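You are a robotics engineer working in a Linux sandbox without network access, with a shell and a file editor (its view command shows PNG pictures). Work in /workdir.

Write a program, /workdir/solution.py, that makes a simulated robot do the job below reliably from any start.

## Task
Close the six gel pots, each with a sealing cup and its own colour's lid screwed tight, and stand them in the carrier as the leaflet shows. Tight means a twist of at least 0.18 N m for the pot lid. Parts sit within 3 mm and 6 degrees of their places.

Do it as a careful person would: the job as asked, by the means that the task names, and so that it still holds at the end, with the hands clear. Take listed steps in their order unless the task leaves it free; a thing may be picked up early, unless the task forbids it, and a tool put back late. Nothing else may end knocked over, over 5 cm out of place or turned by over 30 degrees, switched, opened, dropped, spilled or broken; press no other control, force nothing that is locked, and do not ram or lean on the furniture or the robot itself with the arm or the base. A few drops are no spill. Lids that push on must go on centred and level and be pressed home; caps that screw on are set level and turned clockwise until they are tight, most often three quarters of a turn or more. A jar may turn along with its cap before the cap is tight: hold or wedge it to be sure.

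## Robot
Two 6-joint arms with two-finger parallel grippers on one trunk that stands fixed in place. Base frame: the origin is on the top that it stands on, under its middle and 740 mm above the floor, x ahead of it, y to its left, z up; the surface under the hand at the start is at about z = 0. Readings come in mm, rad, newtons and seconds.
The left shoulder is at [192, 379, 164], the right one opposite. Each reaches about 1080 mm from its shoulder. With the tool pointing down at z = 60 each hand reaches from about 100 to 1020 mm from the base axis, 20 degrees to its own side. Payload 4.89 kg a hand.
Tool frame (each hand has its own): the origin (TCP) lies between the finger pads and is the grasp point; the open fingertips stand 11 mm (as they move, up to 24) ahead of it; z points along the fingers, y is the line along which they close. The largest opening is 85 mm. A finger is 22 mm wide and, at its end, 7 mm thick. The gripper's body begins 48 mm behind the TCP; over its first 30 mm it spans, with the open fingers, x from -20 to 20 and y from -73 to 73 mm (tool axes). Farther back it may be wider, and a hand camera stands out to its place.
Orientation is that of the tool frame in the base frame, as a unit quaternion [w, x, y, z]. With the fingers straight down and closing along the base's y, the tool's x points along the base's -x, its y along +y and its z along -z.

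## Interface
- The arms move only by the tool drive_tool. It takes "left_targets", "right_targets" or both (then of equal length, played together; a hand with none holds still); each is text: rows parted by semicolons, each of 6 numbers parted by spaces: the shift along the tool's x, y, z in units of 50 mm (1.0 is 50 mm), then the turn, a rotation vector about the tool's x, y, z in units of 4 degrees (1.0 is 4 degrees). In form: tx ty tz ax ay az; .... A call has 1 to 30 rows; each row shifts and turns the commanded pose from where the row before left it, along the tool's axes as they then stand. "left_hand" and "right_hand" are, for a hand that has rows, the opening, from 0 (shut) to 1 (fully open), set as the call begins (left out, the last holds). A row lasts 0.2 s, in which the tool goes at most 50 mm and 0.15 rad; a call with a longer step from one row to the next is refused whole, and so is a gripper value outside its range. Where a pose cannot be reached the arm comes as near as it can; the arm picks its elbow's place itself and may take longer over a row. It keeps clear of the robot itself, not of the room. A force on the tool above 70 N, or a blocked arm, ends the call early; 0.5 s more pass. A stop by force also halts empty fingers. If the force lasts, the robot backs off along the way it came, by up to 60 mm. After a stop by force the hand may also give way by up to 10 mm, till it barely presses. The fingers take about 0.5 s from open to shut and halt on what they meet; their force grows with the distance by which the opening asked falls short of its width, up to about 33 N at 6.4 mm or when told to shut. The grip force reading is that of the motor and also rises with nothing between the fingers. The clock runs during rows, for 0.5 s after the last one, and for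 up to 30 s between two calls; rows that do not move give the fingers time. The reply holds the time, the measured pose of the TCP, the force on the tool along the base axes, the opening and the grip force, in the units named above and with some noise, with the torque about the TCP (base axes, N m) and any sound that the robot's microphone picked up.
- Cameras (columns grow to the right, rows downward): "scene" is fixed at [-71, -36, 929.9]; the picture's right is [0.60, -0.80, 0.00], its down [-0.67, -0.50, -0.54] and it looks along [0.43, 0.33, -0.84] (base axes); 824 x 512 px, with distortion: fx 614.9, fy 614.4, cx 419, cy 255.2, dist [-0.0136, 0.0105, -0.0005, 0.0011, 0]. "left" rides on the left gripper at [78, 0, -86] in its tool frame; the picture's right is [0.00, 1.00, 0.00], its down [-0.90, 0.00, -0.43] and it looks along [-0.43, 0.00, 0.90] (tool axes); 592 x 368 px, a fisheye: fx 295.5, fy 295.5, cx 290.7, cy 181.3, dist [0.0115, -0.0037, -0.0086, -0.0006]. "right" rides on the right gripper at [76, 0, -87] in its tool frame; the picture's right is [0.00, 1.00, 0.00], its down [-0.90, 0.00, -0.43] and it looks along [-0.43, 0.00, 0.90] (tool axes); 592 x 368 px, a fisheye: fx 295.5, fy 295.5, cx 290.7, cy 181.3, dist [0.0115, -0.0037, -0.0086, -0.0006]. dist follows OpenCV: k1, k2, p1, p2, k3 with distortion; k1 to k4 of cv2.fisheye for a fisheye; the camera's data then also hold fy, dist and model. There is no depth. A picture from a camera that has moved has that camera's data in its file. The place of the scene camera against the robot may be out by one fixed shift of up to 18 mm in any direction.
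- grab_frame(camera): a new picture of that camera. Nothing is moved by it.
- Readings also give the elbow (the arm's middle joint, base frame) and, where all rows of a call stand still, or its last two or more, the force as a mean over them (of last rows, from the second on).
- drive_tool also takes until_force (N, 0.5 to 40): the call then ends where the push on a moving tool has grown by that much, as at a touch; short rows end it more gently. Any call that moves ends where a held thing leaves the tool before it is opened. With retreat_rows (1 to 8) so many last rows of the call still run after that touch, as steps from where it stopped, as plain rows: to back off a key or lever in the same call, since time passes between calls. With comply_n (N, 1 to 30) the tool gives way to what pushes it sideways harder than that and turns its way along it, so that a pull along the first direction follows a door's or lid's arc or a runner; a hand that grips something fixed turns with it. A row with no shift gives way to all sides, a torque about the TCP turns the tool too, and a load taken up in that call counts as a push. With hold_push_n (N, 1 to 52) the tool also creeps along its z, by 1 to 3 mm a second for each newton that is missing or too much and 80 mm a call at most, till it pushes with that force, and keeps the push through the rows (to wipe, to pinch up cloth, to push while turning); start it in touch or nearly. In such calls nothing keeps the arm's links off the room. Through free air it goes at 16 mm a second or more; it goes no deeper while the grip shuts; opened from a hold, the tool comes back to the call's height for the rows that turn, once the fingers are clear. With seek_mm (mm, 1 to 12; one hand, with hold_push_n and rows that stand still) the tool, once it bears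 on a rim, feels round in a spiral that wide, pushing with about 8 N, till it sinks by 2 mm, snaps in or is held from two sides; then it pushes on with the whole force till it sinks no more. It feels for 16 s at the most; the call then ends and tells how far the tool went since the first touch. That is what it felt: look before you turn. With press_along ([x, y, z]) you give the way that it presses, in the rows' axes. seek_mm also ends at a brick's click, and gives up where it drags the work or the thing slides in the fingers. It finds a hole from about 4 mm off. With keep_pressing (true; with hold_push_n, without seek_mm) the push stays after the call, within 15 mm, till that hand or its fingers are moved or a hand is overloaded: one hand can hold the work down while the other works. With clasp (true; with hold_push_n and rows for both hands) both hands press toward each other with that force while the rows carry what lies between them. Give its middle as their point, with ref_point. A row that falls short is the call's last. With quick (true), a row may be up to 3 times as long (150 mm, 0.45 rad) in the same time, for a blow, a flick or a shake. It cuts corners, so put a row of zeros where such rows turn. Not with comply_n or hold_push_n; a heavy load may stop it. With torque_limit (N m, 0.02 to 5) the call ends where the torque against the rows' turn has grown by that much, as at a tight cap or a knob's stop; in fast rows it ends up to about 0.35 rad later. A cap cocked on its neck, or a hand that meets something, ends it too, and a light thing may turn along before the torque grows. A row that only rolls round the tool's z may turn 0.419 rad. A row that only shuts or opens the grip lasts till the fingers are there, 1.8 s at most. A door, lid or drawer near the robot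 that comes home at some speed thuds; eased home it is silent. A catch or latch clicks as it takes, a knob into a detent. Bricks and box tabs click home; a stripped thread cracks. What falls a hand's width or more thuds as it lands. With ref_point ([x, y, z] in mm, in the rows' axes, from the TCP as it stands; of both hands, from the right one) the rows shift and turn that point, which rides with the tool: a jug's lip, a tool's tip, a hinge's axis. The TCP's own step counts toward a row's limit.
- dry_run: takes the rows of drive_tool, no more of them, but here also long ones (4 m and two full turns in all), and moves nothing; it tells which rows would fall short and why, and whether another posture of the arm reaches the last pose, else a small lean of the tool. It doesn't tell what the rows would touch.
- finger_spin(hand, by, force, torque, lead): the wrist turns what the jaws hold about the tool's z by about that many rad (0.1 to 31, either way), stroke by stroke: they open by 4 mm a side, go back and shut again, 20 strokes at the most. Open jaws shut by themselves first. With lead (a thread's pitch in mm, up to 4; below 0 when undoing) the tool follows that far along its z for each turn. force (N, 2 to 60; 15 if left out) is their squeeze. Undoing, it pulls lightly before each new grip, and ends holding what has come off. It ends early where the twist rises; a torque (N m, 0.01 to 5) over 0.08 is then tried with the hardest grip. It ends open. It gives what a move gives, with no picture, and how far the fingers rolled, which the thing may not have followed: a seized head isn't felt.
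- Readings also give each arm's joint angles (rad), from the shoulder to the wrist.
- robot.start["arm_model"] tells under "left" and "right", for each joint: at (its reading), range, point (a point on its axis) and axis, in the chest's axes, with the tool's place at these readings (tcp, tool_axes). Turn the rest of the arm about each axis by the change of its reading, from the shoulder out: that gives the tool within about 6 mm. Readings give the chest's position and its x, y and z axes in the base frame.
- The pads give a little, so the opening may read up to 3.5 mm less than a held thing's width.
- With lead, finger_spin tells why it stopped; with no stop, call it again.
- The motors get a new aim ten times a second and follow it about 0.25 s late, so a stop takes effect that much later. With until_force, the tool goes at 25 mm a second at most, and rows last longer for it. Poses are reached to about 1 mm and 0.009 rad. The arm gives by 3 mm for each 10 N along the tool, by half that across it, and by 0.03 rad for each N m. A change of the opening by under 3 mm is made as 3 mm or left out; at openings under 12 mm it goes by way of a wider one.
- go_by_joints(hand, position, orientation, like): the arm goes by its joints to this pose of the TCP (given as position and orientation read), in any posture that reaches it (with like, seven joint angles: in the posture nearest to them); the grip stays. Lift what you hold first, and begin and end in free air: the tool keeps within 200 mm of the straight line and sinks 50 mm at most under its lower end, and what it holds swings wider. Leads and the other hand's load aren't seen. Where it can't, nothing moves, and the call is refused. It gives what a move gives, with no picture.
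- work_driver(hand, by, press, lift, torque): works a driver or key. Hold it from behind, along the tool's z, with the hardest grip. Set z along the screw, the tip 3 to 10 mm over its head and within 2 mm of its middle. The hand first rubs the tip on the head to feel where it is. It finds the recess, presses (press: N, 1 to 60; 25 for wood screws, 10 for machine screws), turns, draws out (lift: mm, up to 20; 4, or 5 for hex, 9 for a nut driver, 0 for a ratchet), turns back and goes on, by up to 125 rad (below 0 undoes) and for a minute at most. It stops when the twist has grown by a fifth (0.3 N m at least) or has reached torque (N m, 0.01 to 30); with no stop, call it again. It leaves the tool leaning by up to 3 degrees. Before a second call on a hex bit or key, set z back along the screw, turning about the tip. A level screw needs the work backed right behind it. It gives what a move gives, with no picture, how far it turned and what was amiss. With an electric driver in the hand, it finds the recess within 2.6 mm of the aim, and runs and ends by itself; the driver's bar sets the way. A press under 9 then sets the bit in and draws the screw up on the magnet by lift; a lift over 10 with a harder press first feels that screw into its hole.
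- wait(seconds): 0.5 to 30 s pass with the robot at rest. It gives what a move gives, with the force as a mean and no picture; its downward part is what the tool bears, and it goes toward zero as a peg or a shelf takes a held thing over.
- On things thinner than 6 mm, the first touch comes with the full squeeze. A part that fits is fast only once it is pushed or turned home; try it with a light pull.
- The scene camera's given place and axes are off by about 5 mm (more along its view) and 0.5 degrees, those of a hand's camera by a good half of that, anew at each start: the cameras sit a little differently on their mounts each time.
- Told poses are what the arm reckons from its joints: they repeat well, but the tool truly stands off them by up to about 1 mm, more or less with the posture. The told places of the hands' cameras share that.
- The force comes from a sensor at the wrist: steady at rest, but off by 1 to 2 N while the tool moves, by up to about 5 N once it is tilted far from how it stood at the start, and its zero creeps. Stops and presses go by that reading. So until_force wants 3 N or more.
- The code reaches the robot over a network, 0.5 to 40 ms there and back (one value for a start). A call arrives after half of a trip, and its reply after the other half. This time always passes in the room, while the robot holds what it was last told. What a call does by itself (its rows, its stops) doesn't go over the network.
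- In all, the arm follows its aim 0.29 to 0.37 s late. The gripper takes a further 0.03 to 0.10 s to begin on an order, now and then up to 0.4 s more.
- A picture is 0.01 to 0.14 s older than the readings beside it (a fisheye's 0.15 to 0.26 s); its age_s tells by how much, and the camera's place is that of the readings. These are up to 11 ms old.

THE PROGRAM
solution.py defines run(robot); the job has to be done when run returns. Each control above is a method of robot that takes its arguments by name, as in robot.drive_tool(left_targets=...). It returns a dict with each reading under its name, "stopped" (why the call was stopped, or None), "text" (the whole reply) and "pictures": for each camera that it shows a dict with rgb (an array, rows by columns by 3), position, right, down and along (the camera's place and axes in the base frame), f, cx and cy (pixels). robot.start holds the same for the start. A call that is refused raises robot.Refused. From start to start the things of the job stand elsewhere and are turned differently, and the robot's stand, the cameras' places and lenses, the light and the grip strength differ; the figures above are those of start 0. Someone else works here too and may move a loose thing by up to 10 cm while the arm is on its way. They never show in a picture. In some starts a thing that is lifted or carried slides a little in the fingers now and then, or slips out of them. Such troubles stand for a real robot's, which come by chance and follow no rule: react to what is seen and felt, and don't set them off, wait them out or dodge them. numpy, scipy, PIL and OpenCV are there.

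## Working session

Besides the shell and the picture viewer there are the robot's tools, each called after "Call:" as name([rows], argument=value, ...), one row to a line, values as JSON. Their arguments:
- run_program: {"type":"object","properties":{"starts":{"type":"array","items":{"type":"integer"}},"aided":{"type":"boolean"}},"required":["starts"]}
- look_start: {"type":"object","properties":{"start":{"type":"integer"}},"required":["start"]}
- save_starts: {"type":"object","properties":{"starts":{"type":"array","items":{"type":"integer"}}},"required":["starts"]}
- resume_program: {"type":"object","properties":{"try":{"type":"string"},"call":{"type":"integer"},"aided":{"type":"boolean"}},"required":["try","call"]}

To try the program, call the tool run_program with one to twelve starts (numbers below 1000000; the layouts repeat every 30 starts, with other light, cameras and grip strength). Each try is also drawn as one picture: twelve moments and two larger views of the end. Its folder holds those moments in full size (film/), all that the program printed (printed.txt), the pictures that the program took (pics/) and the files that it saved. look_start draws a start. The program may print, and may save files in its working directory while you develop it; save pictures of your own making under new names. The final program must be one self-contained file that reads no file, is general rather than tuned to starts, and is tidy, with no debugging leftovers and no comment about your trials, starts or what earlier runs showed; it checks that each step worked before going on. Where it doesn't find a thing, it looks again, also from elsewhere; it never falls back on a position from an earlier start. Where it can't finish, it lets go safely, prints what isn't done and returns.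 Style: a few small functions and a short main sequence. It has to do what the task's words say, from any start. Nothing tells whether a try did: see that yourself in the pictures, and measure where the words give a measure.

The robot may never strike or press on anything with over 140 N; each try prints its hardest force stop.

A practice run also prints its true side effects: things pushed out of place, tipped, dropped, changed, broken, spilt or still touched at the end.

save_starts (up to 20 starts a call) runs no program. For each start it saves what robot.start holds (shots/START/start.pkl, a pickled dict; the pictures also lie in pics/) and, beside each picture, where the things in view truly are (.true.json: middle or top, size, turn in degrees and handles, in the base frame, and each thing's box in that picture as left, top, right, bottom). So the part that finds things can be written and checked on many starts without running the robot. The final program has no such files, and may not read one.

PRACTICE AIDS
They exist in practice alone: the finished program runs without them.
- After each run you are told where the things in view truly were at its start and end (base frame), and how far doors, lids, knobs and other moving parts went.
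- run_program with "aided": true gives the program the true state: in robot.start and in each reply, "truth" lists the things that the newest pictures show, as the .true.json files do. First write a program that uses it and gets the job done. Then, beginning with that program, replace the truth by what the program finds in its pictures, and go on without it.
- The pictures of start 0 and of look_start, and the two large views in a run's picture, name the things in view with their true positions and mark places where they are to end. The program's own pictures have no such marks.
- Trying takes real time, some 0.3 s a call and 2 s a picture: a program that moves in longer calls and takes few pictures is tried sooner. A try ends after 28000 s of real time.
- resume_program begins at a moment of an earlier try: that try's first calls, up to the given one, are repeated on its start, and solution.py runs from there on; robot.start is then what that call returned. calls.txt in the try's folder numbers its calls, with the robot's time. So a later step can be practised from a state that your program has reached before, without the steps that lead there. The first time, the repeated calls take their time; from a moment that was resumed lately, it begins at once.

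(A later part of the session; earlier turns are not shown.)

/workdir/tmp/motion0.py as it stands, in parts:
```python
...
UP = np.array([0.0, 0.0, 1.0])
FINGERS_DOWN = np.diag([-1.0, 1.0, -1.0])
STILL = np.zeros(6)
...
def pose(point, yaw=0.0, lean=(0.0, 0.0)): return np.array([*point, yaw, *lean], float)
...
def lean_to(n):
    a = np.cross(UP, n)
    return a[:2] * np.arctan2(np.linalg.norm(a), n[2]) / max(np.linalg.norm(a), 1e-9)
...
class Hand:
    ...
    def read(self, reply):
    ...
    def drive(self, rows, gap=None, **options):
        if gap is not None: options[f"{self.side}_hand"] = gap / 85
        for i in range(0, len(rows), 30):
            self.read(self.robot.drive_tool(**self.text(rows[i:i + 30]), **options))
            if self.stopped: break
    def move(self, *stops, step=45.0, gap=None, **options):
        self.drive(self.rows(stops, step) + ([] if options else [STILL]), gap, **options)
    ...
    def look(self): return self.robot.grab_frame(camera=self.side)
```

Call:
resume_program(try="runs/013_start0", call=178, aided=true)

```text
start 0: the program ran to its end; ended at 271 s after 333 calls; force stops 0; side effects: none; picture: runs/014_start0/film.png
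truly, at the start (base frame, mm): peach gel pot middle [475.0, 536.0, 26.0], turned -27.0 degrees; sealing cup middle [226.0, 482.0, 12.0], turned 17.0 degrees; peach gel pot middle [375.0, 550.0, 26.0], turned -90.0 degrees; sealing cup middle [285.0, 7.0, 12.0], turned -4.0 degrees; lime gel pot middle [493.0, 616.0, 26.0], turned 161.0 degrees; sealing cup middle [220.0, 566.0, 12.0], turned -21.0 degrees; lime gel pot middle [375.0, 480.0, 26.0], turned -115.0 degrees; sealing cup middle [292.0, -75.0, 9.0], turned -87.0 degrees; plum gel pot middle [539.0, 727.0, 18.0], turned 133.0 degrees; sealing cup middle [256.0, 645.0, 12.0], turned -155.0 degrees; plum gel pot middle [375.0, 620.0, 26.0], turned -65.0 degrees; sealing cup middle [206.0, 44.0, 12.0], turned -175.0 degrees; pot lid middle [450.0, 50.0, 15.0], turned -90.0 degrees; pot lid middle [375.0, -20.0, 15.0], turned -90.0 degrees; pot lid middle [489.0, 129.0, 15.0], turned -51.0 degrees; pot lid middle [375.0, 50.0, 15.0], turned -90.0 degrees
truly, at the end (base frame, mm): peach gel pot middle [476.0, 536.0, 26.0], turned -27.0 degrees; sealing cup middle [227.0, 482.0, 12.0], turned 17.0 degrees; peach gel pot middle [376.0, 550.0, 26.0], turned -90.0 degrees; lime gel pot middle [494.0, 616.0, 26.0], turned 161.0 degrees; sealing cup middle [221.0, 566.0, 12.0], turned -21.0 degrees; lime gel pot middle [340.0, 299.0, 32.0], turned -152.0 degrees; sealing cup middle [292.0, -75.0, 8.0], turned -88.0 degrees; plum gel pot middle [539.0, 727.0, 18.0], turned 133.0 degrees; sealing cup middle [257.0, 645.0, 12.0], turned -155.0 degrees; plum gel pot middle [376.0, 620.0, 26.0], turned -65.0 degrees; sealing cup middle [207.0, 44.0, 12.0], turned -175.0 degrees; pot lid middle [451.0, 50.0, 15.0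], turned -90.0 degrees; pot lid middle [376.0, -20.0, 15.0], turned -90.0 degrees; pot lid middle [490.0, 129.0, 15.0], turned -51.0 degrees; pot lid middle [340.0, 299.0, 48.0], turned 133.0 degrees; pot lid middle [529.0, 16.0, 13.0], turned -30.0 degrees
undo [-0.11, -0.19, -0.21, -0.13, -0.16, -0.1, -0.12, -0.17, -0.14, -0.19] [-2.6  0.  22.7] (-153.0, -74.0)
conv [-0.3 -0.4 -0.4] 0.3 | [0.4 0.6 0.9] 0.4 | [-0.3 -0.3 -0.2] 0.3 | [-0.2 -0.4 -0.2] 0.5
conv [-0.6 -0.5 -0.6] 0.5 | [0.3 0.3 0.5] 0.3 | [0.2 0.3 0.5] 0.3 | [-0.5 -0.4 -0.8] 0.3
conv [0.3 0.2 0.5] 0.2 | [ 0.4 -0.2 -0.2] 0.4 | [-0.6 -0.8 -0.2] 0.3 | [-0.3  1.   0.9] 0.5
conv [-0.3 -0.1 -0.8] 0.4 | [ 0.5 -0.8  0.4] 0.3 | [ 0.   0.  -0.1] 0.3 | [-0.1  0.1 -0.1] 0.5
[198, 484] r=152  -40i:24 -40o:None +0i:24 +0o:None +40i:36 +40o:None
[202, 441] r=144  -40i:36 -40o:None +0i:24 +0o:None +40i:36 +40o:None
[206, 456] r=150  -40i:24 -40o:None +0i:24 +0o:None +40i:36 +40o:None
[212, 560] r=207  -40i:12 -40o:None +0i:12 +0o:None +40i:12 +40o:None
[230, 398] r=171  -40i:24 -40o:None +0i:24 +0o:None +40i:36 +40o:None
[242, 445] r=184  -40i:24 -40o:None +0i:12 +0o:None +40i:24 +40o:None
[298, 465] r=242  -40i:12 -40o:None +0i:12 +0o:None +40i:12 +40o:12
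[298, 531] r=263  -40i:0 -40o:None +0i:0 +0o:None +40i:0 +40o:0
[225, 591] r=238  -40i:12 -40o:None +0i:12 +0o:None +40i:12 +40o:12
[208, 635] r=261  -40i:0 -40o:None +0i:0 +0o:None +40i:0 +40o:0
[256, 525] r=222  -40i:12 -40o:None +0i:12 +0o:None +40i:12 +40o:None
[337, 375, 62] [1, 1, 1, 1, 1, 1, 1, 1, 1, 1, 1, 1]
[337, 375, 45] [1, 1, 1, 1, 1, 1, 1, 1, 1, 1, 1, 1]
[412, 375, 62] [1, 1, 1, 1, 1, 1, 1, 1, 1, 1, 1, 1]
[320, 390, 62] [1, 1, 1, 1, 1, 1, 1, 1, 1, 1, 1, 1]
[300, 400, 62] [0, 1, 1, 1, 1, 1, 1, 1, 1, 1, 1, 1]
```

```bash
cd /workdir; cat tmp/motion0.py > solution.py; cat >> solution.py <<'E'
def run(robot):
    L = Hand(robot, 'left')
    L.move(pose([375, 300, 200])); L.move(pose([375, 300, 150]))
    def seq(tag, d, n=6, **kw):
        p0 = L.point.copy(); out = []
        for k in range(1, n+1):
            L.drive([np.r_[d, 0, 0, 0]] + ([] if kw else [STILL]), **kw)
            out.append(' '.join('%.1f' % v for v in L.point - p0 - k*FINGERS_DOWN@np.array(d)))
        print(tag, ' | '.join(out))
    seq('zero', [0,0,0]); seq('0.1y', [0,.1,0]); seq('0.3y', [0,.3,0]); seq('0.6y', [0,.6,0]); seq('0.3z', [0,0,.3]); seq('1z', [0,0,1]); seq('3z', [0,0,3])
    seq('1z uf', [0,0,1], until_force=6); seq('4z uf', [0,0,4], until_force=6); seq('0.3y uf', [0,.3,0], until_force=6); seq('-10z', [0,0,-10])
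    out=[]
    for k in range(4):
        L.drive([STILL]*3, 85-10*k); out.append(str(L.point))
    print('grip', out)
E
```

```text
(no output)
```

Call:
resume_program(try="runs/006_start0", call=1)

```text
start 0: the program ran to its end; ended at 81 s after 72 calls; force stops 0; side effects: none; picture: runs/015_start0/film.png
truly, at the start (base frame, mm): peach gel pot middle [475.0, 536.0, 26.0], turned -27.0 degrees; sealing cup middle [226.0, 482.0, 12.0], turned 17.0 degrees; peach gel pot middle [375.0, 550.0, 26.0], turned -90.0 degrees; sealing cup middle [285.0, 7.0, 12.0], turned -4.0 degrees; lime gel pot middle [493.0, 616.0, 26.0], turned 161.0 degrees; sealing cup middle [220.0, 566.0, 12.0], turned -21.0 degrees; lime gel pot middle [375.0, 480.0, 26.0], turned -115.0 degrees; sealing cup middle [292.0, -75.0, 9.0], turned -87.0 degrees; plum gel pot middle [539.0, 727.0, 18.0], turned 133.0 degrees; sealing cup middle [256.0, 645.0, 12.0], turned -155.0 degrees; plum gel pot middle [375.0, 620.0, 26.0], turned -65.0 degrees; sealing cup middle [206.0, 44.0, 12.0], turned -175.0 degrees; pot lid middle [450.0, 50.0, 15.0], turned -90.0 degrees; pot lid middle [375.0, -20.0, 15.0], turned -90.0 degrees; pot lid middle [489.0, 129.0, 15.0], turned -51.0 degrees; pot lid middle [375.0, 50.0, 15.0], turned -90.0 degrees
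truly, at the end (base frame, mm): peach gel pot middle [475.0, 536.0, 26.0], turned -27.0 degrees; sealing cup middle [226.0, 482.0, 12.0], turned 17.0 degrees; peach gel pot middle [375.0, 550.0, 26.0], turned -90.0 degrees; sealing cup middle [285.0, 7.0, 12.0], turned -4.0 degrees; lime gel pot middle [493.0, 616.0, 26.0], turned 161.0 degrees; sealing cup middle [220.0, 566.0, 12.0], turned -21.0 degrees; lime gel pot middle [375.0, 480.0, 26.0], turned -115.0 degrees; sealing cup middle [292.0, -75.0, 9.0], turned -87.0 degrees; plum gel pot middle [539.0, 727.0, 18.0], turned 133.0 degrees; sealing cup middle [256.0, 645.0, 12.0], turned -155.0 degrees; plum gel pot middle [375.0, 620.0, 26.0], turned -65.0 degrees; sealing cup middle [206.0, 44.0, 12.0], turned -175.0 degrees; pot lid middle [450.0, 50.0, 15.0], turned -90.0 degrees; pot lid middle [375.0, -20.0, 15.0], turned -90.0 degrees; pot lid middle [489.0, 129.0, 15.0], turned -51.0 degrees; pot lid middle [375.0, 50.0, 15.0], turned -90.0 degrees
zero -0.1 0.0 0.2 | -0.1 0.0 0.1 | -0.1 0.0 0.1 | -0.1 0.0 0.2 | -0.1 0.0 0.1 | -0.1 0.0 0.1
0.1y 0.0 -0.1 0.0 | 0.0 -0.2 0.0 | -0.1 -0.3 0.0 | 0.0 -0.4 0.0 | 0.0 -0.5 0.1 | 0.0 -0.6 0.0
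0.3y 0.0 0.7 -0.2 | 0.0 0.4 -0.2 | 0.0 0.1 -0.2 | -0.5 0.8 -0.1 | 0.6 0.9 0.0 | 0.5 0.5 -0.1
0.6y -0.8 0.3 0.1 | -0.7 -0.3 0.1 | -0.7 0.5 -0.2 | -0.7 -0.1 -0.2 | -0.4 0.6 -0.2 | -0.4 0.0 -0.2
0.3z 0.0 0.0 0.3 | 0.0 0.0 0.6 | 0.0 0.0 0.9 | 0.1 0.1 0.1 | 0.1 0.1 0.5 | 0.1 0.1 0.8
1z -0.2 0.1 -0.1 | -0.2 -0.1 -0.1 | 0.0 0.1 0.1 | -0.1 0.1 -0.2 | -0.3 0.0 -0.2 | -0.1 0.0 -0.4
3z 0.1 0.0 0.1 | 0.1 0.1 -0.2 | 0.0 -0.1 -0.2 | 0.3 -0.2 0.0 | 0.0 0.0 -0.4 | 0.1 0.0 0.2
1z uf 0.0 0.1 -0.1 | -0.2 0.0 -0.2 | 0.0 -0.1 -0.1 | -0.1 0.0 -0.3 | -0.2 -0.3 -0.4 | -0.1 -0.2 -0.2
4z uf -0.2 -0.2 -0.1 | -0.3 0.0 -0.1 | 0.0 0.0 -0.1 | 0.0 0.0 0.4 | 0.2 -0.1 0.1 | -0.2 0.0 0.2
0.3y uf -0.5 0.3 -0.1 | -0.5 0.0 0.0 | -0.5 -0.3 -0.1 | 0.3 0.2 -0.2 | 0.2 -0.1 -0.2 | -0.3 0.3 -0.1
-10z 0.5 0.3 -0.1 | 0.1 0.0 0.0 | 0.1 0.1 0.0 | 0.0 0.1 0.1 | 0.2 0.0 0.3 | 0.1 0.1 0.2
grip ['[374.4 307.7 154. ]', '[374.4 307.7 154. ]', '[374.4 307.7 154. ]', '[374.4 307.7 154. ]']
```

```bash
cd /workdir; cat tmp/motion0.py > solution.py; cat >> solution.py <<'E'
import pickle
def run(robot):
    R = Hand(robot, 'right'); L = Hand(robot, 'left')
    R.move(pose([380, -440, 330], 0)); L.read(R.reply)
    log = []; seen = {}
    def snap(tag):
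        rep = L.look(); pic = rep['pictures']['left']
        log.append(dict(tag=tag, pic=pic, truth=rep['truth'], pose=L.pose.copy(), gap=L.gap))
        for t in rep['truth']: seen[(t['name'], round(t['centre'][0]/25), round(t['centre'][1]/25))] = t
    for p in ([430,640],[300,640],[430,330],[300,230],[430,-20],[290,-20]):
        L.move(pose(p+[280])); snap('survey')
    car = [t for t in seen.values() if 'carrier' in t['name']]
    cy = np.mean([t['centre'][1] for t in seen.values() if 'cup' in t['name']])
    cy = car[0]['centre'][1] if car else (300 if cy > 260 else 200)
    for dx, dy, z, yaw in ((25,0,150,0),(0,-30,150,-90),(-10,0,80,0),(0,30,150,90),(0,0,80,90)):
        L.move(pose([375+dx, cy+dy, z], np.radians(yaw))); snap('calib')
    L.move(pose([375, cy, 180]))
    things = [t for t in seen.values() if 'carrier' not in t['name']]
    pick = []
    for name in ('plum gel', 'lime gel', 'peach gel', 'cup', 'lid'):
        ts = sorted([t for t in things if name in t['name']], key=lambda t: -t['tilt'])
        pick += ts[:1] if 'gel' in name else [ts[0], ts[-1]]
    pick += sorted([t for t in things if 'cup' in t['name']], key=lambda t: np.hypot(*(t['centre'][:2]-L.base)))[:1]
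    for t in sorted(pick, key=lambda t: -t['centre'][1]):
        c = np.array(t['centre']); d = c[:2]-L.base; r = np.hypot(*d); yaw, n = 0., UP
        if r < 265:
            yaw = np.arctan2(d[1], d[0]); a = np.radians(26); n = np.r_[d/r*np.sin(a), np.cos(a)]
        g = c + 20*n; side = np.array([-70. if c[0] > 395 else 70., 0, 0])
        L.move(pose(g+120*n+side, yaw, lean_to(n)), gap=64); snap(('close', t))
        L.move(pose(g+120*n, yaw, lean_to(n))); snap(('close', t))
        L.move(pose(g+50*n, yaw, lean_to(n))); snap(('close', t))
        L.move(pose(g+120*n, yaw, lean_to(n)))
    pickle.dump(log, open('data.pkl', 'wb'))
    print([(t['centre'], t['yaw'], t['size']) for t in car], len(things))
E
```

```text
(no output)
```

Call:
run_program(starts=[21,9,10,5], aided=true)

```text
start 21: the program ran to its end; ended at 79 s after 80 calls; force stops 0; side effects: none; picture: runs/016_start21/film.png
truly, at the start (base frame, mm): peach gel pot middle [450.0, 480.0, 26.0], turned -115.0 degrees; sealing cup middle [225.0, 463.0, 12.0], turned -20.0 degrees; peach gel pot middle [375.0, 550.0, 26.0], turned -90.0 degrees; sealing cup middle [239.0, -65.0, 11.0], turned -158.0 degrees; lime gel pot middle [495.0, 682.0, 22.0], turned -10.0 degrees; sealing cup middle [298.0, 531.0, 12.0], turned -90.0 degrees; lime gel pot middle [375.0, 480.0, 26.0], turned -115.0 degrees; sealing cup middle [237.0, 103.0, 12.0], turned -135.0 degrees; plum gel pot middle [587.0, 613.0, 18.0], turned -29.0 degrees; sealing cup middle [241.0, 603.0, 12.0], turned -59.0 degrees; plum gel pot middle [365.0, 675.0, 23.0], turned -114.0 degrees; sealing cup middle [217.0, 10.0, 12.0], turned 71.0 degrees; pot lid middle [450.0, 50.0, 15.0], turned -90.0 degrees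; pot lid middle [375.0, -20.0, 15.0], turned -90.0 degrees; pot lid middle [450.0, 120.0, 15.0], turned -90.0 degrees; pot lid middle [375.0, 50.0, 15.0], turned -90.0 degrees
truly, at the end (base frame, mm): peach gel pot middle [450.0, 480.0, 26.0], turned -115.0 degrees; sealing cup middle [225.0, 463.0, 12.0], turned -20.0 degrees; sealing cup middle [239.0, -65.0, 11.0], turned -158.0 degrees; lime gel pot middle [560.0, 717.0, 18.0], turned 74.0 degrees; sealing cup middle [237.0, 103.0, 12.0], turned -135.0 degrees; plum gel pot middle [587.0, 613.0, 18.0], turned -29.0 degrees; sealing cup middle [241.0, 603.0, 12.0], turned -59.0 degrees; sealing cup middle [217.0, 10.0, 12.0], turned 71.0 degrees; pot lid middle [450.0, 50.0, 15.0], turned -90.0 degrees; pot lid middle [375.0, -20.0, 15.0], turned -90.0 degrees; pot lid middle [450.0, 120.0, 15.0], turned -90.0 degrees; pot lid middle [375.0, 50.0, 15.0], turned -90.0 degrees; pot lid middle [483.0, -37.0, 15.0], turned 40.0 degrees; pot lid middle [375.0, 120.0, 15.0], turned -90.0 degrees; face cloth middle [284.0, -327.0, 20.0], its own corners [[265.0, -403.0, 7.0], [340.0, -339.0, 3.0], [309.0, -185.0, 3.0], [191.0, -390.0, 4.0]], 35% lying open; pot carrier middle [369.0, 300.0, 16.0], turned -90.0 degrees
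[] 16

start 9: the program ran to its end; ended at 81 s after 80 calls; force stops 0; side effects: none; picture: runs/016_start9/film.png
truly, at the start (base frame, mm): peach gel pot middle [537.0, 558.0, 23.0], turned -32.0 degrees; sealing cup middle [225.0, 591.0, 12.0], turned 63.0 degrees; peach gel pot middle [375.0, 550.0, 26.0], turned -90.0 degrees; sealing cup middle [217.0, 103.0, 12.0], turned -164.0 degrees; lime gel pot middle [483.0, 640.0, 26.0], turned 22.0 degrees; sealing cup middle [252.0, 488.0, 12.0], turned -146.0 degrees; lime gel pot middle [375.0, 480.0, 26.0], turned -115.0 degrees; sealing cup middle [250.0, 24.0, 12.0], turned -93.0 degrees; plum gel pot middle [450.0, 550.0, 26.0], turned -90.0 degrees; sealing cup middle [298.0, 597.0, 12.0], turned -90.0 degrees; plum gel pot middle [375.0, 620.0, 26.0], turned -65.0 degrees; sealing cup middle [264.0, -63.0, 11.0], turned -158.0 degrees; pot lid middle [450.0, 50.0, 15.0], turned -90.0 degrees; pot lid middle [375.0, -20.0, 15.0], turned -90.0 degrees; pot lid middle [474.0, 123.0, 15.0], turned -7.0 degrees; pot lid middle [375.0, 50.0, 15.0], turned -90.0 degrees
truly, at the end (base frame, mm): peach gel pot middle [537.0, 558.0, 23.0], turned -32.0 degrees; sealing cup middle [225.0, 591.0, 12.0], turned 63.0 degrees; peach gel pot middle [375.0, 550.0, 26.0], turned -90.0 degrees; sealing cup middle [217.0, 103.0, 12.0], turned -164.0 degrees; lime gel pot middle [483.0, 640.0, 26.0], turned 22.0 degrees; sealing cup middle [252.0, 488.0, 12.0], turned -146.0 degrees; lime gel pot middle [375.0, 480.0, 26.0], turned -115.0 degrees; sealing cup middle [250.0, 24.0, 12.0], turned -93.0 degrees; plum gel pot middle [471.0, 481.0, 26.0], turned -88.0 degrees; sealing cup middle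 [298.0, 597.0, 12.0], turned -90.0 degrees; plum gel pot middle [375.0, 620.0, 26.0], turned -65.0 degrees; sealing cup middle [264.0, -63.0, 11.0], turned -158.0 degrees; pot lid middle [450.0, 50.0, 15.0], turned -90.0 degrees; pot lid middle [375.0, -20.0, 15.0], turned -90.0 degrees; pot lid middle [474.0, 123.0, 15.0], turned -7.0 degrees; pot lid middle [375.0, 50.0, 15.0], turned -90.0 degrees
[] 16

start 10: the program ran to its end; ended at 80 s after 80 calls; force stops 0; side effects: none; picture: runs/016_start10/film.png
truly, at the start (base frame, mm): peach gel pot middle [531.0, 473.0, 24.0], turned -37.0 degrees; sealing cup middle [230.0, 398.0, 12.0], turned -163.0 degrees; peach gel pot middle [375.0, 450.0, 26.0], turned -90.0 degrees; sealing cup middle [225.0, -104.0, 12.0], turned -99.0 degrees; lime gel pot middle [453.0, 558.0, 26.0], turned -97.0 degrees; sealing cup middle [233.0, 546.0, 12.0], turned -99.0 degrees; lime gel pot middle [375.0, 380.0, 26.0], turned -115.0 degrees; sealing cup middle [215.0, 42.0, 12.0], turned 42.0 degrees; plum gel pot middle [450.0, 450.0, 26.0], turned -90.0 degrees; sealing cup middle [304.0, 401.0, 12.0], turned -84.0 degrees; plum gel pot middle [375.0, 520.0, 26.0], turned -65.0 degrees; sealing cup middle [299.0, 27.0, 12.0], turned -13.0 degrees; pot lid middle [450.0, -50.0, 15.0], turned -90.0 degrees; pot lid middle [193.0, -203.0, 7.0], turned -168.0 degrees; pot lid middle [480.0, 27.0, 15.0], turned 59.0 degrees; pot lid middle [375.0, -50.0, 15.0], turned -90.0 degrees
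truly, at the end (base frame, mm): peach gel pot middle [531.0, 473.0, 24.0], turned -37.0 degrees; sealing cup middle [230.0, 398.0, 12.0], turned -163.0 degrees; peach gel pot middle [375.0, 450.0, 26.0], turned -90.0 degrees; sealing cup middle [225.0, -104.0, 12.0], turned -99.0 degrees; lime gel pot middle [453.0, 558.0, 26.0], turned -97.0 degrees; sealing cup middle [233.0, 546.0, 12.0], turned -99.0 degrees; lime gel pot middle [375.0, 380.0, 26.0], turned -115.0 degrees; sealing cup middle [215.0, 42.0, 12.0], turned 42.0 degrees; plum gel pot middle [450.0, 450.0, 26.0], turned -90.0 degrees; sealing cup middle [304.0, 401.0, 12.0], turned -84.0 degrees; plum gel pot middle [375.0, 520.0, 26.0], turned -65.0 degrees; sealing cup middle [299.0, 27.0, 12.0], turned -13.0 degrees; pot lid middle [450.0, -50.0, 15.0], turned -90.0 degrees; pot lid middle [193.0, -203.0, 7.0], turned -168.0 degrees; pot lid middle [480.0, 27.0, 15.0], turned 59.0 degrees; pot lid middle [375.0, -50.0, 15.0], turned -90.0 degrees
[] 16

start 5: the program ran to its end; ended at 80 s after 80 calls; force stops 0; side effects: none; picture: runs/016_start5/film.png
truly, at the start (base frame, mm): peach gel pot middle [499.0, 423.0, 26.0], turned -92.0 degrees; sealing cup middle [197.0, 484.0, 11.0], turned -125.0 degrees; peach gel pot middle [375.0, 550.0, 26.0], turned -90.0 degrees; sealing cup middle [225.0, 102.0, 12.0], turned 128.0 degrees; lime gel pot middle [540.0, 620.0, 22.0], turned 164.0 degrees; sealing cup middle [211.0, 562.0, 12.0], turned 155.0 degrees; lime gel pot middle [375.0, 480.0, 26.0], turned -115.0 degrees; sealing cup middle [305.0, 118.0, 12.0], turned -29.0 degrees; plum gel pot middle [486.0, 737.0, 18.0], turned 65.0 degrees; sealing cup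 middle [274.0, 638.0, 12.0], turned -127.0 degrees; plum gel pot middle [375.0, 620.0, 26.0], turned -65.0 degrees; sealing cup middle [267.0, -31.0, 12.0], turned -10.0 degrees; pot lid middle [531.0, 28.0, 12.0], turned -107.0 degrees; pot lid middle [347.0, -65.0, 13.0], turned -118.0 degrees; pot lid middle [450.0, 120.0, 15.0], turned -90.0 degrees; pot lid middle [375.0, 50.0, 15.0], turned -90.0 degrees
truly, at the end (base frame, mm): peach gel pot middle [499.0, 423.0, 26.0], turned -92.0 degrees; sealing cup middle [197.0, 484.0, 11.0], turned -125.0 degrees; sealing cup middle [225.0, 102.0, 12.0], turned 128.0 degrees; lime gel pot middle [540.0, 620.0, 22.0], turned 164.0 degrees; sealing cup middle [211.0, 562.0, 12.0], turned 155.0 degrees; sealing cup middle [305.0, 118.0, 12.0], turned -29.0 degrees; plum gel pot middle [486.0, 737.0, 18.0], turned 65.0 degrees; sealing cup middle [267.0, -31.0, 12.0], turned -10.0 degrees; pot lid middle [531.0, 28.0, 12.0], turned -107.0 degrees; pot lid middle [347.0, -65.0, 13.0], turned -118.0 degrees; pot lid middle [450.0, 120.0, 15.0], turned -90.0 degrees; pot lid middle [375.0, 50.0, 15.0], turned -90.0 degrees; pot lid middle [469.0, -70.0, 12.0], turned -60.0 degrees; pot lid middle [375.0, 120.0, 15.0], turned -90.0 degrees; face cloth middle [284.0, -327.0, 20.0], its own corners [[265.0, -403.0, 7.0], [340.0, -339.0, 3.0], [309.0, -185.0, 3.0], [191.0, -390.0, 4.0]], 35% lying open; pot carrier middle [369.0, 300.0, 16.0], turned -90.0 degrees
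[] 16
```

```bash
cd /workdir; ls runs | tail -4; find . -name data.pkl | head; 
```

```text
016_start10
016_start21
016_start5
016_start9
./runs/016_start10/data.pkl
./runs/016_start5/data.pkl
./runs/016_start21/data.pkl
./runs/016_start9/data.pkl
```

```bash
cd /workdir; ls; ls tmp runs; cat tmp/motion0.py; cat tmp/cam.py; cat tmp/mont.py; cat tmp/truth.py
```

```text
pics
runs
shots
solution.py
start0
tmp
runs:
003_start10
004_start0
005_start0
006_start0
007_start0
008_start0
009_start0
010_start0
011_start0
012_start0
013_start0
014_start0
015_start0
016_start10
016_start21
016_start5
016_start9

tmp:
a.png
cam.py
lib0.py
m0.png
m12.png
m6.png
mont.py
motion0.py
truth.py
import cv2
import numpy as np
from scipy.spatial.transform import Rotation
np.set_printoptions(precision=2, suppress=True, linewidth=160)
UP = np.array([0.0, 0.0, 1.0])
FINGERS_DOWN = np.diag([-1.0, 1.0, -1.0])
STILL = np.zeros(6)
def turn(v): return Rotation.from_rotvec(v).as_matrix()
def pose(point, yaw=0.0, lean=(0.0, 0.0)): return np.array([*point, yaw, *lean], float)
def axes_of(p): return turn([p[4], p[5], 0.0]) @ turn(p[3] * UP) @ FINGERS_DOWN
def lean_to(n):
    a = np.cross(UP, n)
    return a[:2] * np.arctan2(np.linalg.norm(a), n[2]) / max(np.linalg.norm(a), 1e-9)
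def wrap(a): return (a + np.pi) % (2 * np.pi) - np.pi
class Hand:
    def __init__(self, robot, side):
        self.robot, self.side = robot, side
        self.base = np.array([60., 420. if side == 'left' else -420.])
        self.read(robot.start)
    def read(self, reply):
        get = lambda name: np.array(reply[f"{self.side}_{name}"], float)
        self.reply, self.stopped = reply, reply["stopped"]
        self.point, self.joints = get("position"), get("joint angles")
        self.axes = Rotation.from_quat(np.roll(get("orientation"), -1)).as_matrix()
        self.gap, self.grip = float(get("finger_gap")), float(get("finger_force"))
        self.force, self.torque = get("ft_force"), get("ft_torque")
        lean = lean_to(-self.axes[:, 2])
        flat = turn([*lean, 0.0]).T @ self.axes @ FINGERS_DOWN
        hint = self.joints[-1] - self.joints[0]
        self.pose = pose(self.point, hint + wrap(np.arctan2(flat[1, 0], flat[0, 0]) - hint), lean)
    def between(self, a, b, share):
        p = a + share * (b - a)
        u, v = a[:2] - self.base, b[:2] - self.base
        start = np.arctan2(u[1], u[0])
        angle = start + share * wrap(np.arctan2(v[1], v[0]) - start)
        p[:2] = self.base + ((1 - share) * np.hypot(*u) + share * np.hypot(*v)) * np.array([np.cos(angle), np.sin(angle)])
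        return p
    def rows(self, stops, step, swing=0.14):
        rows, last = [], self.pose
        for stop in stops:
            way = np.array([self.between(last, stop, s) for s in np.linspace(0, 1, 9)])
            length = 8 * np.linalg.norm(np.diff(way[:, :3], axis=0), axis=1).max()
            angle = abs(stop[3] - last[3]) + np.linalg.norm(stop[4:] - last[4:])
            count = int(np.ceil(max(length / step, angle / swing, 1e-6)))
            way = [self.between(last, stop, s) for s in np.linspace(0, 1, count + 1)]
            for a, b in zip(way, way[1:]):
                frame = axes_of(a).T
                rows.append(np.r_[frame @ (b[:3] - a[:3]), Rotation.from_matrix(frame @ axes_of(b)).as_rotvec()])
            last = stop
        return rows
    def text(self, rows):
        units = np.r_[[50.0] * 3, [np.radians(4)] * 3]
        return {f"{self.side}_targets": "; ".join(" ".join(f"{v:.5f}" for v in row / units) for row in rows)}
    def drive(self, rows, gap=None, **options):
        if gap is not None: options[f"{self.side}_hand"] = gap / 85
        for i in range(0, len(rows), 30):
            self.read(self.robot.drive_tool(**self.text(rows[i:i + 30]), **options))
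            if self.stopped: break
    def move(self, *stops, step=45.0, gap=None, **options):
        self.drive(self.rows(stops, step) + ([] if options else [STILL]), gap, **options)
    def reaches(self, *stops):
        self.why = self.robot.dry_run(**self.text(self.rows(stops, 110.0, 0.6)))["text"]
        return "fall short" not in self.why
    def look(self): return self.robot.grab_frame(camera=self.side)
import json, cv2, numpy as np
np.set_printoptions(precision=2, suppress=True, linewidth=160)
def load(f):
    f=f.replace('.png','')
    d=json.load(open(f+'.json')); d={k:(np.array(v) if isinstance(v,list) else v) for k,v in d.items()}
    d['rgb']=cv2.imread(f+'.png')[...,::-1].copy(); return d
def project(p, X):
    X=np.asarray(X,float); d=X-p['position']
    x,y,z=d@p['right'],d@p['down'],d@p['along']; k=p['dist']
    if p['model']=='fisheye':
        r=np.hypot(x,y)+1e-9; t=np.arctan2(r,z); t2=t*t
        s=t*(1+t2*(k[0]+t2*(k[1]+t2*(k[2]+t2*k[3]))))/r; u,v=x*s,y*s
    else:
        a,b=x/z,y/z; r2=a*a+b*b; s=1+r2*(k[0]+r2*(k[1]+r2*k[4]))
        u=a*s+2*k[2]*a*b+k[3]*(r2+2*a*a); v=b*s+k[2]*(r2+2*b*b)+2*k[3]*a*b
    return np.stack([p['f']*u+p['cx'],p['fy']*v+p['cy']],-1)
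def ortho(p, x0,x1,y0,y1,z,res=1.):
    # rows: x from x1 down to x0, cols: y from y1 down to y0
    xs=np.arange(x1,x0,-res); ys=np.arange(y1,y0,-res)
    X,Y=np.meshgrid(xs,ys,indexing='ij'); uv=project(p,np.stack([X,Y,np.full_like(X,z)],-1)).astype(np.float32)
    return cv2.remap(p['rgb'],uv[...,0],uv[...,1],cv2.INTER_CUBIC)
def grid(im,x0,x1,y0,y1,res,step=20):
    im=im[...,::-1].copy()
    for x in np.arange(np.ceil(x0/step)*step,x1,step):
        r=int(round((x1-x)/res)); cv2.line(im,(0,r),(8,r),(0,0,255),1); cv2.putText(im,'%d'%x,(10,r+4),0,0.35,(0,0,255),1)
        for y in np.arange(np.ceil(y0/step)*step,y1,step):
            cv2.circle(im,(int(round((y1-y)/res)),r),1,(0,0,255),-1)
    for y in np.arange(np.ceil(y0/step)*step,y1,step):
        c=int(round((y1-y)/res)); cv2.putText(im,'%d'%y,(c-10,12),0,0.35,(0,0,255),1)
    return im
import sys, cv2, numpy as np
# usage: mont.py out scale cols files...
out, sc, cols = sys.argv[1], float(sys.argv[2]), int(sys.argv[3])
ims=[]
for f in sys.argv[4:]:
    im=cv2.resize(cv2.imread(f),None,fx=sc,fy=sc,interpolation=cv2.INTER_CUBIC if sc>1 else cv2.INTER_AREA)
    cv2.putText(im,f.split('/')[-1],(4,14),0,0.45,(0,255,255),1); ims.append(im)
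h=max(i.shape[0] for i in ims); w=max(i.shape[1] for i in ims)
ims=[cv2.copyMakeBorder(i,0,h-i.shape[0],0,w-i.shape[1],0) for i in ims]
while len(ims)%cols: ims.append(np.zeros_like(ims[0]))
cv2.imwrite(out,np.vstack([np.hstack(ims[i:i+cols]) for i in range(0,len(ims),cols)]))
import json,glob,pickle,numpy as np
def truth(i):
    out={}
    for f in glob.glob(f'shots/{i}/pics/*.true.json'):
        for t in json.load(open(f))['things']:
            out[(t['name'],tuple(t['centre']))]=t
    return list(out.values())
if __name__=='__main__':
    import matplotlib
```

```bash
cd /workdir; cat solution.py; cat tmp/lib0.py
```

```text
import cv2
import numpy as np
from scipy.spatial.transform import Rotation
np.set_printoptions(precision=2, suppress=True, linewidth=160)
UP = np.array([0.0, 0.0, 1.0])
FINGERS_DOWN = np.diag([-1.0, 1.0, -1.0])
STILL = np.zeros(6)
def turn(v): return Rotation.from_rotvec(v).as_matrix()
def pose(point, yaw=0.0, lean=(0.0, 0.0)): return np.array([*point, yaw, *lean], float)
def axes_of(p): return turn([p[4], p[5], 0.0]) @ turn(p[3] * UP) @ FINGERS_DOWN
def lean_to(n):
    a = np.cross(UP, n)
    return a[:2] * np.arctan2(np.linalg.norm(a), n[2]) / max(np.linalg.norm(a), 1e-9)
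def wrap(a): return (a + np.pi) % (2 * np.pi) - np.pi
class Hand:
    def __init__(self, robot, side):
        self.robot, self.side = robot, side
        self.base = np.array([60., 420. if side == 'left' else -420.])
        self.read(robot.start)
    def read(self, reply):
        get = lambda name: np.array(reply[f"{self.side}_{name}"], float)
        self.reply, self.stopped = reply, reply["stopped"]
        self.point, self.joints = get("position"), get("joint angles")
        self.axes = Rotation.from_quat(np.roll(get("orientation"), -1)).as_matrix()
        self.gap, self.grip = float(get("finger_gap")), float(get("finger_force"))
        self.force, self.torque = get("ft_force"), get("ft_torque")
        lean = lean_to(-self.axes[:, 2])
        flat = turn([*lean, 0.0]).T @ self.axes @ FINGERS_DOWN
        hint = self.joints[-1] - self.joints[0]
        self.pose = pose(self.point, hint + wrap(np.arctan2(flat[1, 0], flat[0, 0]) - hint), lean)
    def between(self, a, b, share):
        p = a + share * (b - a)
        u, v = a[:2] - self.base, b[:2] - self.base
        start = np.arctan2(u[1], u[0])
        angle = start + share * wrap(np.arctan2(v[1], v[0]) - start)
        p[:2] = self.base + ((1 - share) * np.hypot(*u) + share * np.hypot(*v)) * np.array([np.cos(angle), np.sin(angle)])
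        return p
    def rows(self, stops, step, swing=0.14):
        rows, last = [], self.pose
        for stop in stops:
            way = np.array([self.between(last, stop, s) for s in np.linspace(0, 1, 9)])
            length = 8 * np.linalg.norm(np.diff(way[:, :3], axis=0), axis=1).max()
            angle = abs(stop[3] - last[3]) + np.linalg.norm(stop[4:] - last[4:])
            count = int(np.ceil(max(length / step, angle / swing, 1e-6)))
            way = [self.between(last, stop, s) for s in np.linspace(0, 1, count + 1)]
            for a, b in zip(way, way[1:]):
                frame = axes_of(a).T
                rows.append(np.r_[frame @ (b[:3] - a[:3]), Rotation.from_matrix(frame @ axes_of(b)).as_rotvec()])
            last = stop
        return rows
    def text(self, rows):
        units = np.r_[[50.0] * 3, [np.radians(4)] * 3]
        return {f"{self.side}_targets": "; ".join(" ".join(f"{v:.5f}" for v in row / units) for row in rows)}
    def drive(self, rows, gap=None, **options):
        if gap is not None: options[f"{self.side}_hand"] = gap / 85
        for i in range(0, len(rows), 30):
            self.read(self.robot.drive_tool(**self.text(rows[i:i + 30]), **options))
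            if self.stopped: break
    def move(self, *stops, step=45.0, gap=None, **options):
        self.drive(self.rows(stops, step) + ([] if options else [STILL]), gap, **options)
    def reaches(self, *stops):
        self.why = self.robot.dry_run(**self.text(self.rows(stops, 110.0, 0.6)))["text"]
        return "fall short" not in self.why
    def look(self): return self.robot.grab_frame(camera=self.side)
import pickle
def run(robot):
    R = Hand(robot, 'right'); L = Hand(robot, 'left')
    R.move(pose([380, -440, 330], 0)); L.read(R.reply)
    log = []; seen = {}
    def snap(tag):
        rep = L.look(); pic = rep['pictures']['left']
        log.append(dict(tag=tag, pic=pic, truth=rep['truth'], pose=L.pose.copy(), gap=L.gap))
        for t in rep['truth']: seen[(t['name'], round(t['centre'][0]/25), round(t['centre'][1]/25))] = t
    for p in ([430,640],[300,640],[430,330],[300,230],[430,-20],[290,-20]):
        L.move(pose(p+[280])); snap('survey')
    car = [t for t in seen.values() if 'carrier' in t['name']]
    cy = np.mean([t['centre'][1] for t in seen.values() if 'cup' in t['name']])
    cy = car[0]['centre'][1] if car else (300 if cy > 260 else 200)
    for dx, dy, z, yaw in ((25,0,150,0),(0,-30,150,-90),(-10,0,80,0),(0,30,150,90),(0,0,80,90)):
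        L.move(pose([375+dx, cy+dy, z], np.radians(yaw))); snap('calib')
    L.move(pose([375, cy, 180]))
    things = [t for t in seen.values() if 'carrier' not in t['name']]
    pick = []
    for name in ('plum gel', 'lime gel', 'peach gel', 'cup', 'lid'):
        ts = sorted([t for t in things if name in t['name']], key=lambda t: -t['tilt'])
        pick += ts[:1] if 'gel' in name else [ts[0], ts[-1]]
    pick += sorted([t for t in things if 'cup' in t['name']], key=lambda t: np.hypot(*(t['centre'][:2]-L.base)))[:1]
    for t in sorted(pick, key=lambda t: -t['centre'][1]):
        c = np.array(t['centre']); d = c[:2]-L.base; r = np.hypot(*d); yaw, n = 0., UP
        if r < 265:
            yaw = np.arctan2(d[1], d[0]); a = np.radians(26); n = np.r_[d/r*np.sin(a), np.cos(a)]
        g = c + 20*n; side = np.array([-70. if c[0] > 395 else 70., 0, 0])
        L.move(pose(g+120*n+side, yaw, lean_to(n)), gap=64); snap(('close', t))
        L.move(pose(g+120*n, yaw, lean_to(n))); snap(('close', t))
        L.move(pose(g+50*n, yaw, lean_to(n))); snap(('close', t))
        L.move(pose(g+120*n, yaw, lean_to(n)))
    pickle.dump(log, open('data.pkl', 'wb'))
    print([(t['centre'], t['yaw'], t['size']) for t in car], len(things))
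import numpy as np, cv2, time, pickle
from scipy.spatial.transform import Rotation as Rot
np.set_printoptions(precision=2, suppress=True, linewidth=160)
def down(yaw=0., tilt=None):
    R = Rot.from_euler('z', yaw, degrees=True).as_matrix() @ np.diag([-1., 1., -1.])
    if tilt is not None: R = Rot.from_rotvec(tilt, degrees=True).as_matrix() @ R
    return R
class Arm:
    def __init__(s, robot, side):
        s.r, s.side = robot, side
        s.take(robot.start)
    def take(s, rep):
        s.rep = rep
        s.p = np.array(rep[s.side+'_position'], float)
        q = rep[s.side+'_orientation']
        s.R = Rot.from_quat([q[1], q[2], q[3], q[0]]).as_matrix()
        s.gap = rep[s.side+'_finger_gap']; s.f = np.array(rep[s.side+'_ft_force']); s.t = np.array(rep[s.side+'_ft_torque'])
        s.q = rep[s.side+'_joint angles']
        return rep
    def rows(s, way, step=40., astep=0.14):
        p, R = s.p.copy(), s.R.copy(); out = []
        for (p1, R1) in way:
            p1 = np.array(p1, float); R1 = R if R1 is None else R1
            w = Rot.from_matrix(R.T @ R1).as_rotvec()
            n = max(1, int(np.ceil(max(np.linalg.norm(p1-p)/step, np.linalg.norm(w)/astep))))
            d = (p1-p)/n
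            for i in range(n):
                out.append(np.r_[R.T @ d/50, np.degrees(w/n)/4])
                R = R @ Rot.from_rotvec(w/n).as_matrix(); p = p+d
        return out
    def drive(s, rows, hand=None, **kw):
        for i in range(0, len(rows), 30):
            a = {s.side+'_targets': '; '.join(' '.join('%.5f' % v for v in r) for r in rows[i:i+30])}
            if hand is not None: a[s.side+'_hand'] = float(hand)
            s.take(s.r.drive_tool(**a, **kw))
            if s.rep['stopped']: break
        return s.rep
    def go(s, p, R=None, hand=None, step=40., **kw):
        return s.drive(s.rows([(p, R)], step), hand, **kw)
    def dry(s, way):
        rows = s.rows(way, 4000, 6)
        return s.r.dry_run(**{s.side+'_targets': '; '.join(' '.join('%.5f' % v for v in r) for r in rows)})
    def show(s, tag=''):
        e = Rot.from_matrix(s.R @ np.diag([-1., 1., -1.])).as_euler('xyz', degrees=True)
        print(tag, s.side, 't', s.rep['clock'], 'p', s.p, 'e', e, 'gap', s.gap, 'gf', s.rep[s.side+'_finger_force'], 'F', s.f, 'T', np.round(s.t,3).tolist(), 'stop', s.rep['stopped'])
    def look(s):
        return s.r.grab_frame(camera=s.side)['pictures'][s.side]
def tr(rep, name, near=None):
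    for t in rep.get('truth', []):
        if name in t['name'] and (near is None or np.hypot(t['centre'][0]-near[0], t['centre'][1]-near[1]) < 40): print('   truth', t['name'], t['centre'], 'yaw', t['yaw'], 'tilt', t['tilt'], t['foot_top_z'], {k:v for k,v in t.items() if k not in ('name','centre','yaw','tilt','foot_top_z','box','size')})
Z = np.zeros(6)
def extra(rep):
    print('    |', ' / '.join(l for l in rep['text'].split('\n') if not l.startswith(('left_','right_','chest','clock','left joints','right joints'))))
def short(rep, near):
    print('      ', ' ; '.join('%s %s yaw %.0f tilt %d' % (t['name'][-3:], t['centre'], t['yaw'], t['tilt']) for t in rep.get('truth', []) if np.hypot(t['centre'][0]-near[0], t['centre'][1]-near[1]) < 40))
```

```bash
cd /workdir; ls runs/016_start21/pics | head -50; python tmp/mont.py tmp/a.png 0.9 3 $(ls runs/016_start21/pics/*left*.png | sed -n 2,13p)
```

```text
000_left.json
000_left.png
000_right.json
000_right.png
000_scene.json
000_scene.png
004_left.json
004_left.png
006_left.json
006_left.png
008_left.json
008_left.png
011_left.json
011_left.png
013_left.json
013_left.png
015_left.json
015_left.png
018_left.json
018_left.png
020_left.json
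020_left.png
023_left.json
023_left.png
025_left.json
025_left.png
027_left.json
027_left.png
031_left.json
031_left.png
033_left.json
033_left.png
036_left.json
036_left.png
039_left.json
039_left.png
041_left.json
041_left.png
044_left.json
044_left.png
047_left.json
047_left.png
049_left.json
049_left.png
052_left.json
052_left.png
055_left.json
055_left.png
057_left.json
057_left.png
```

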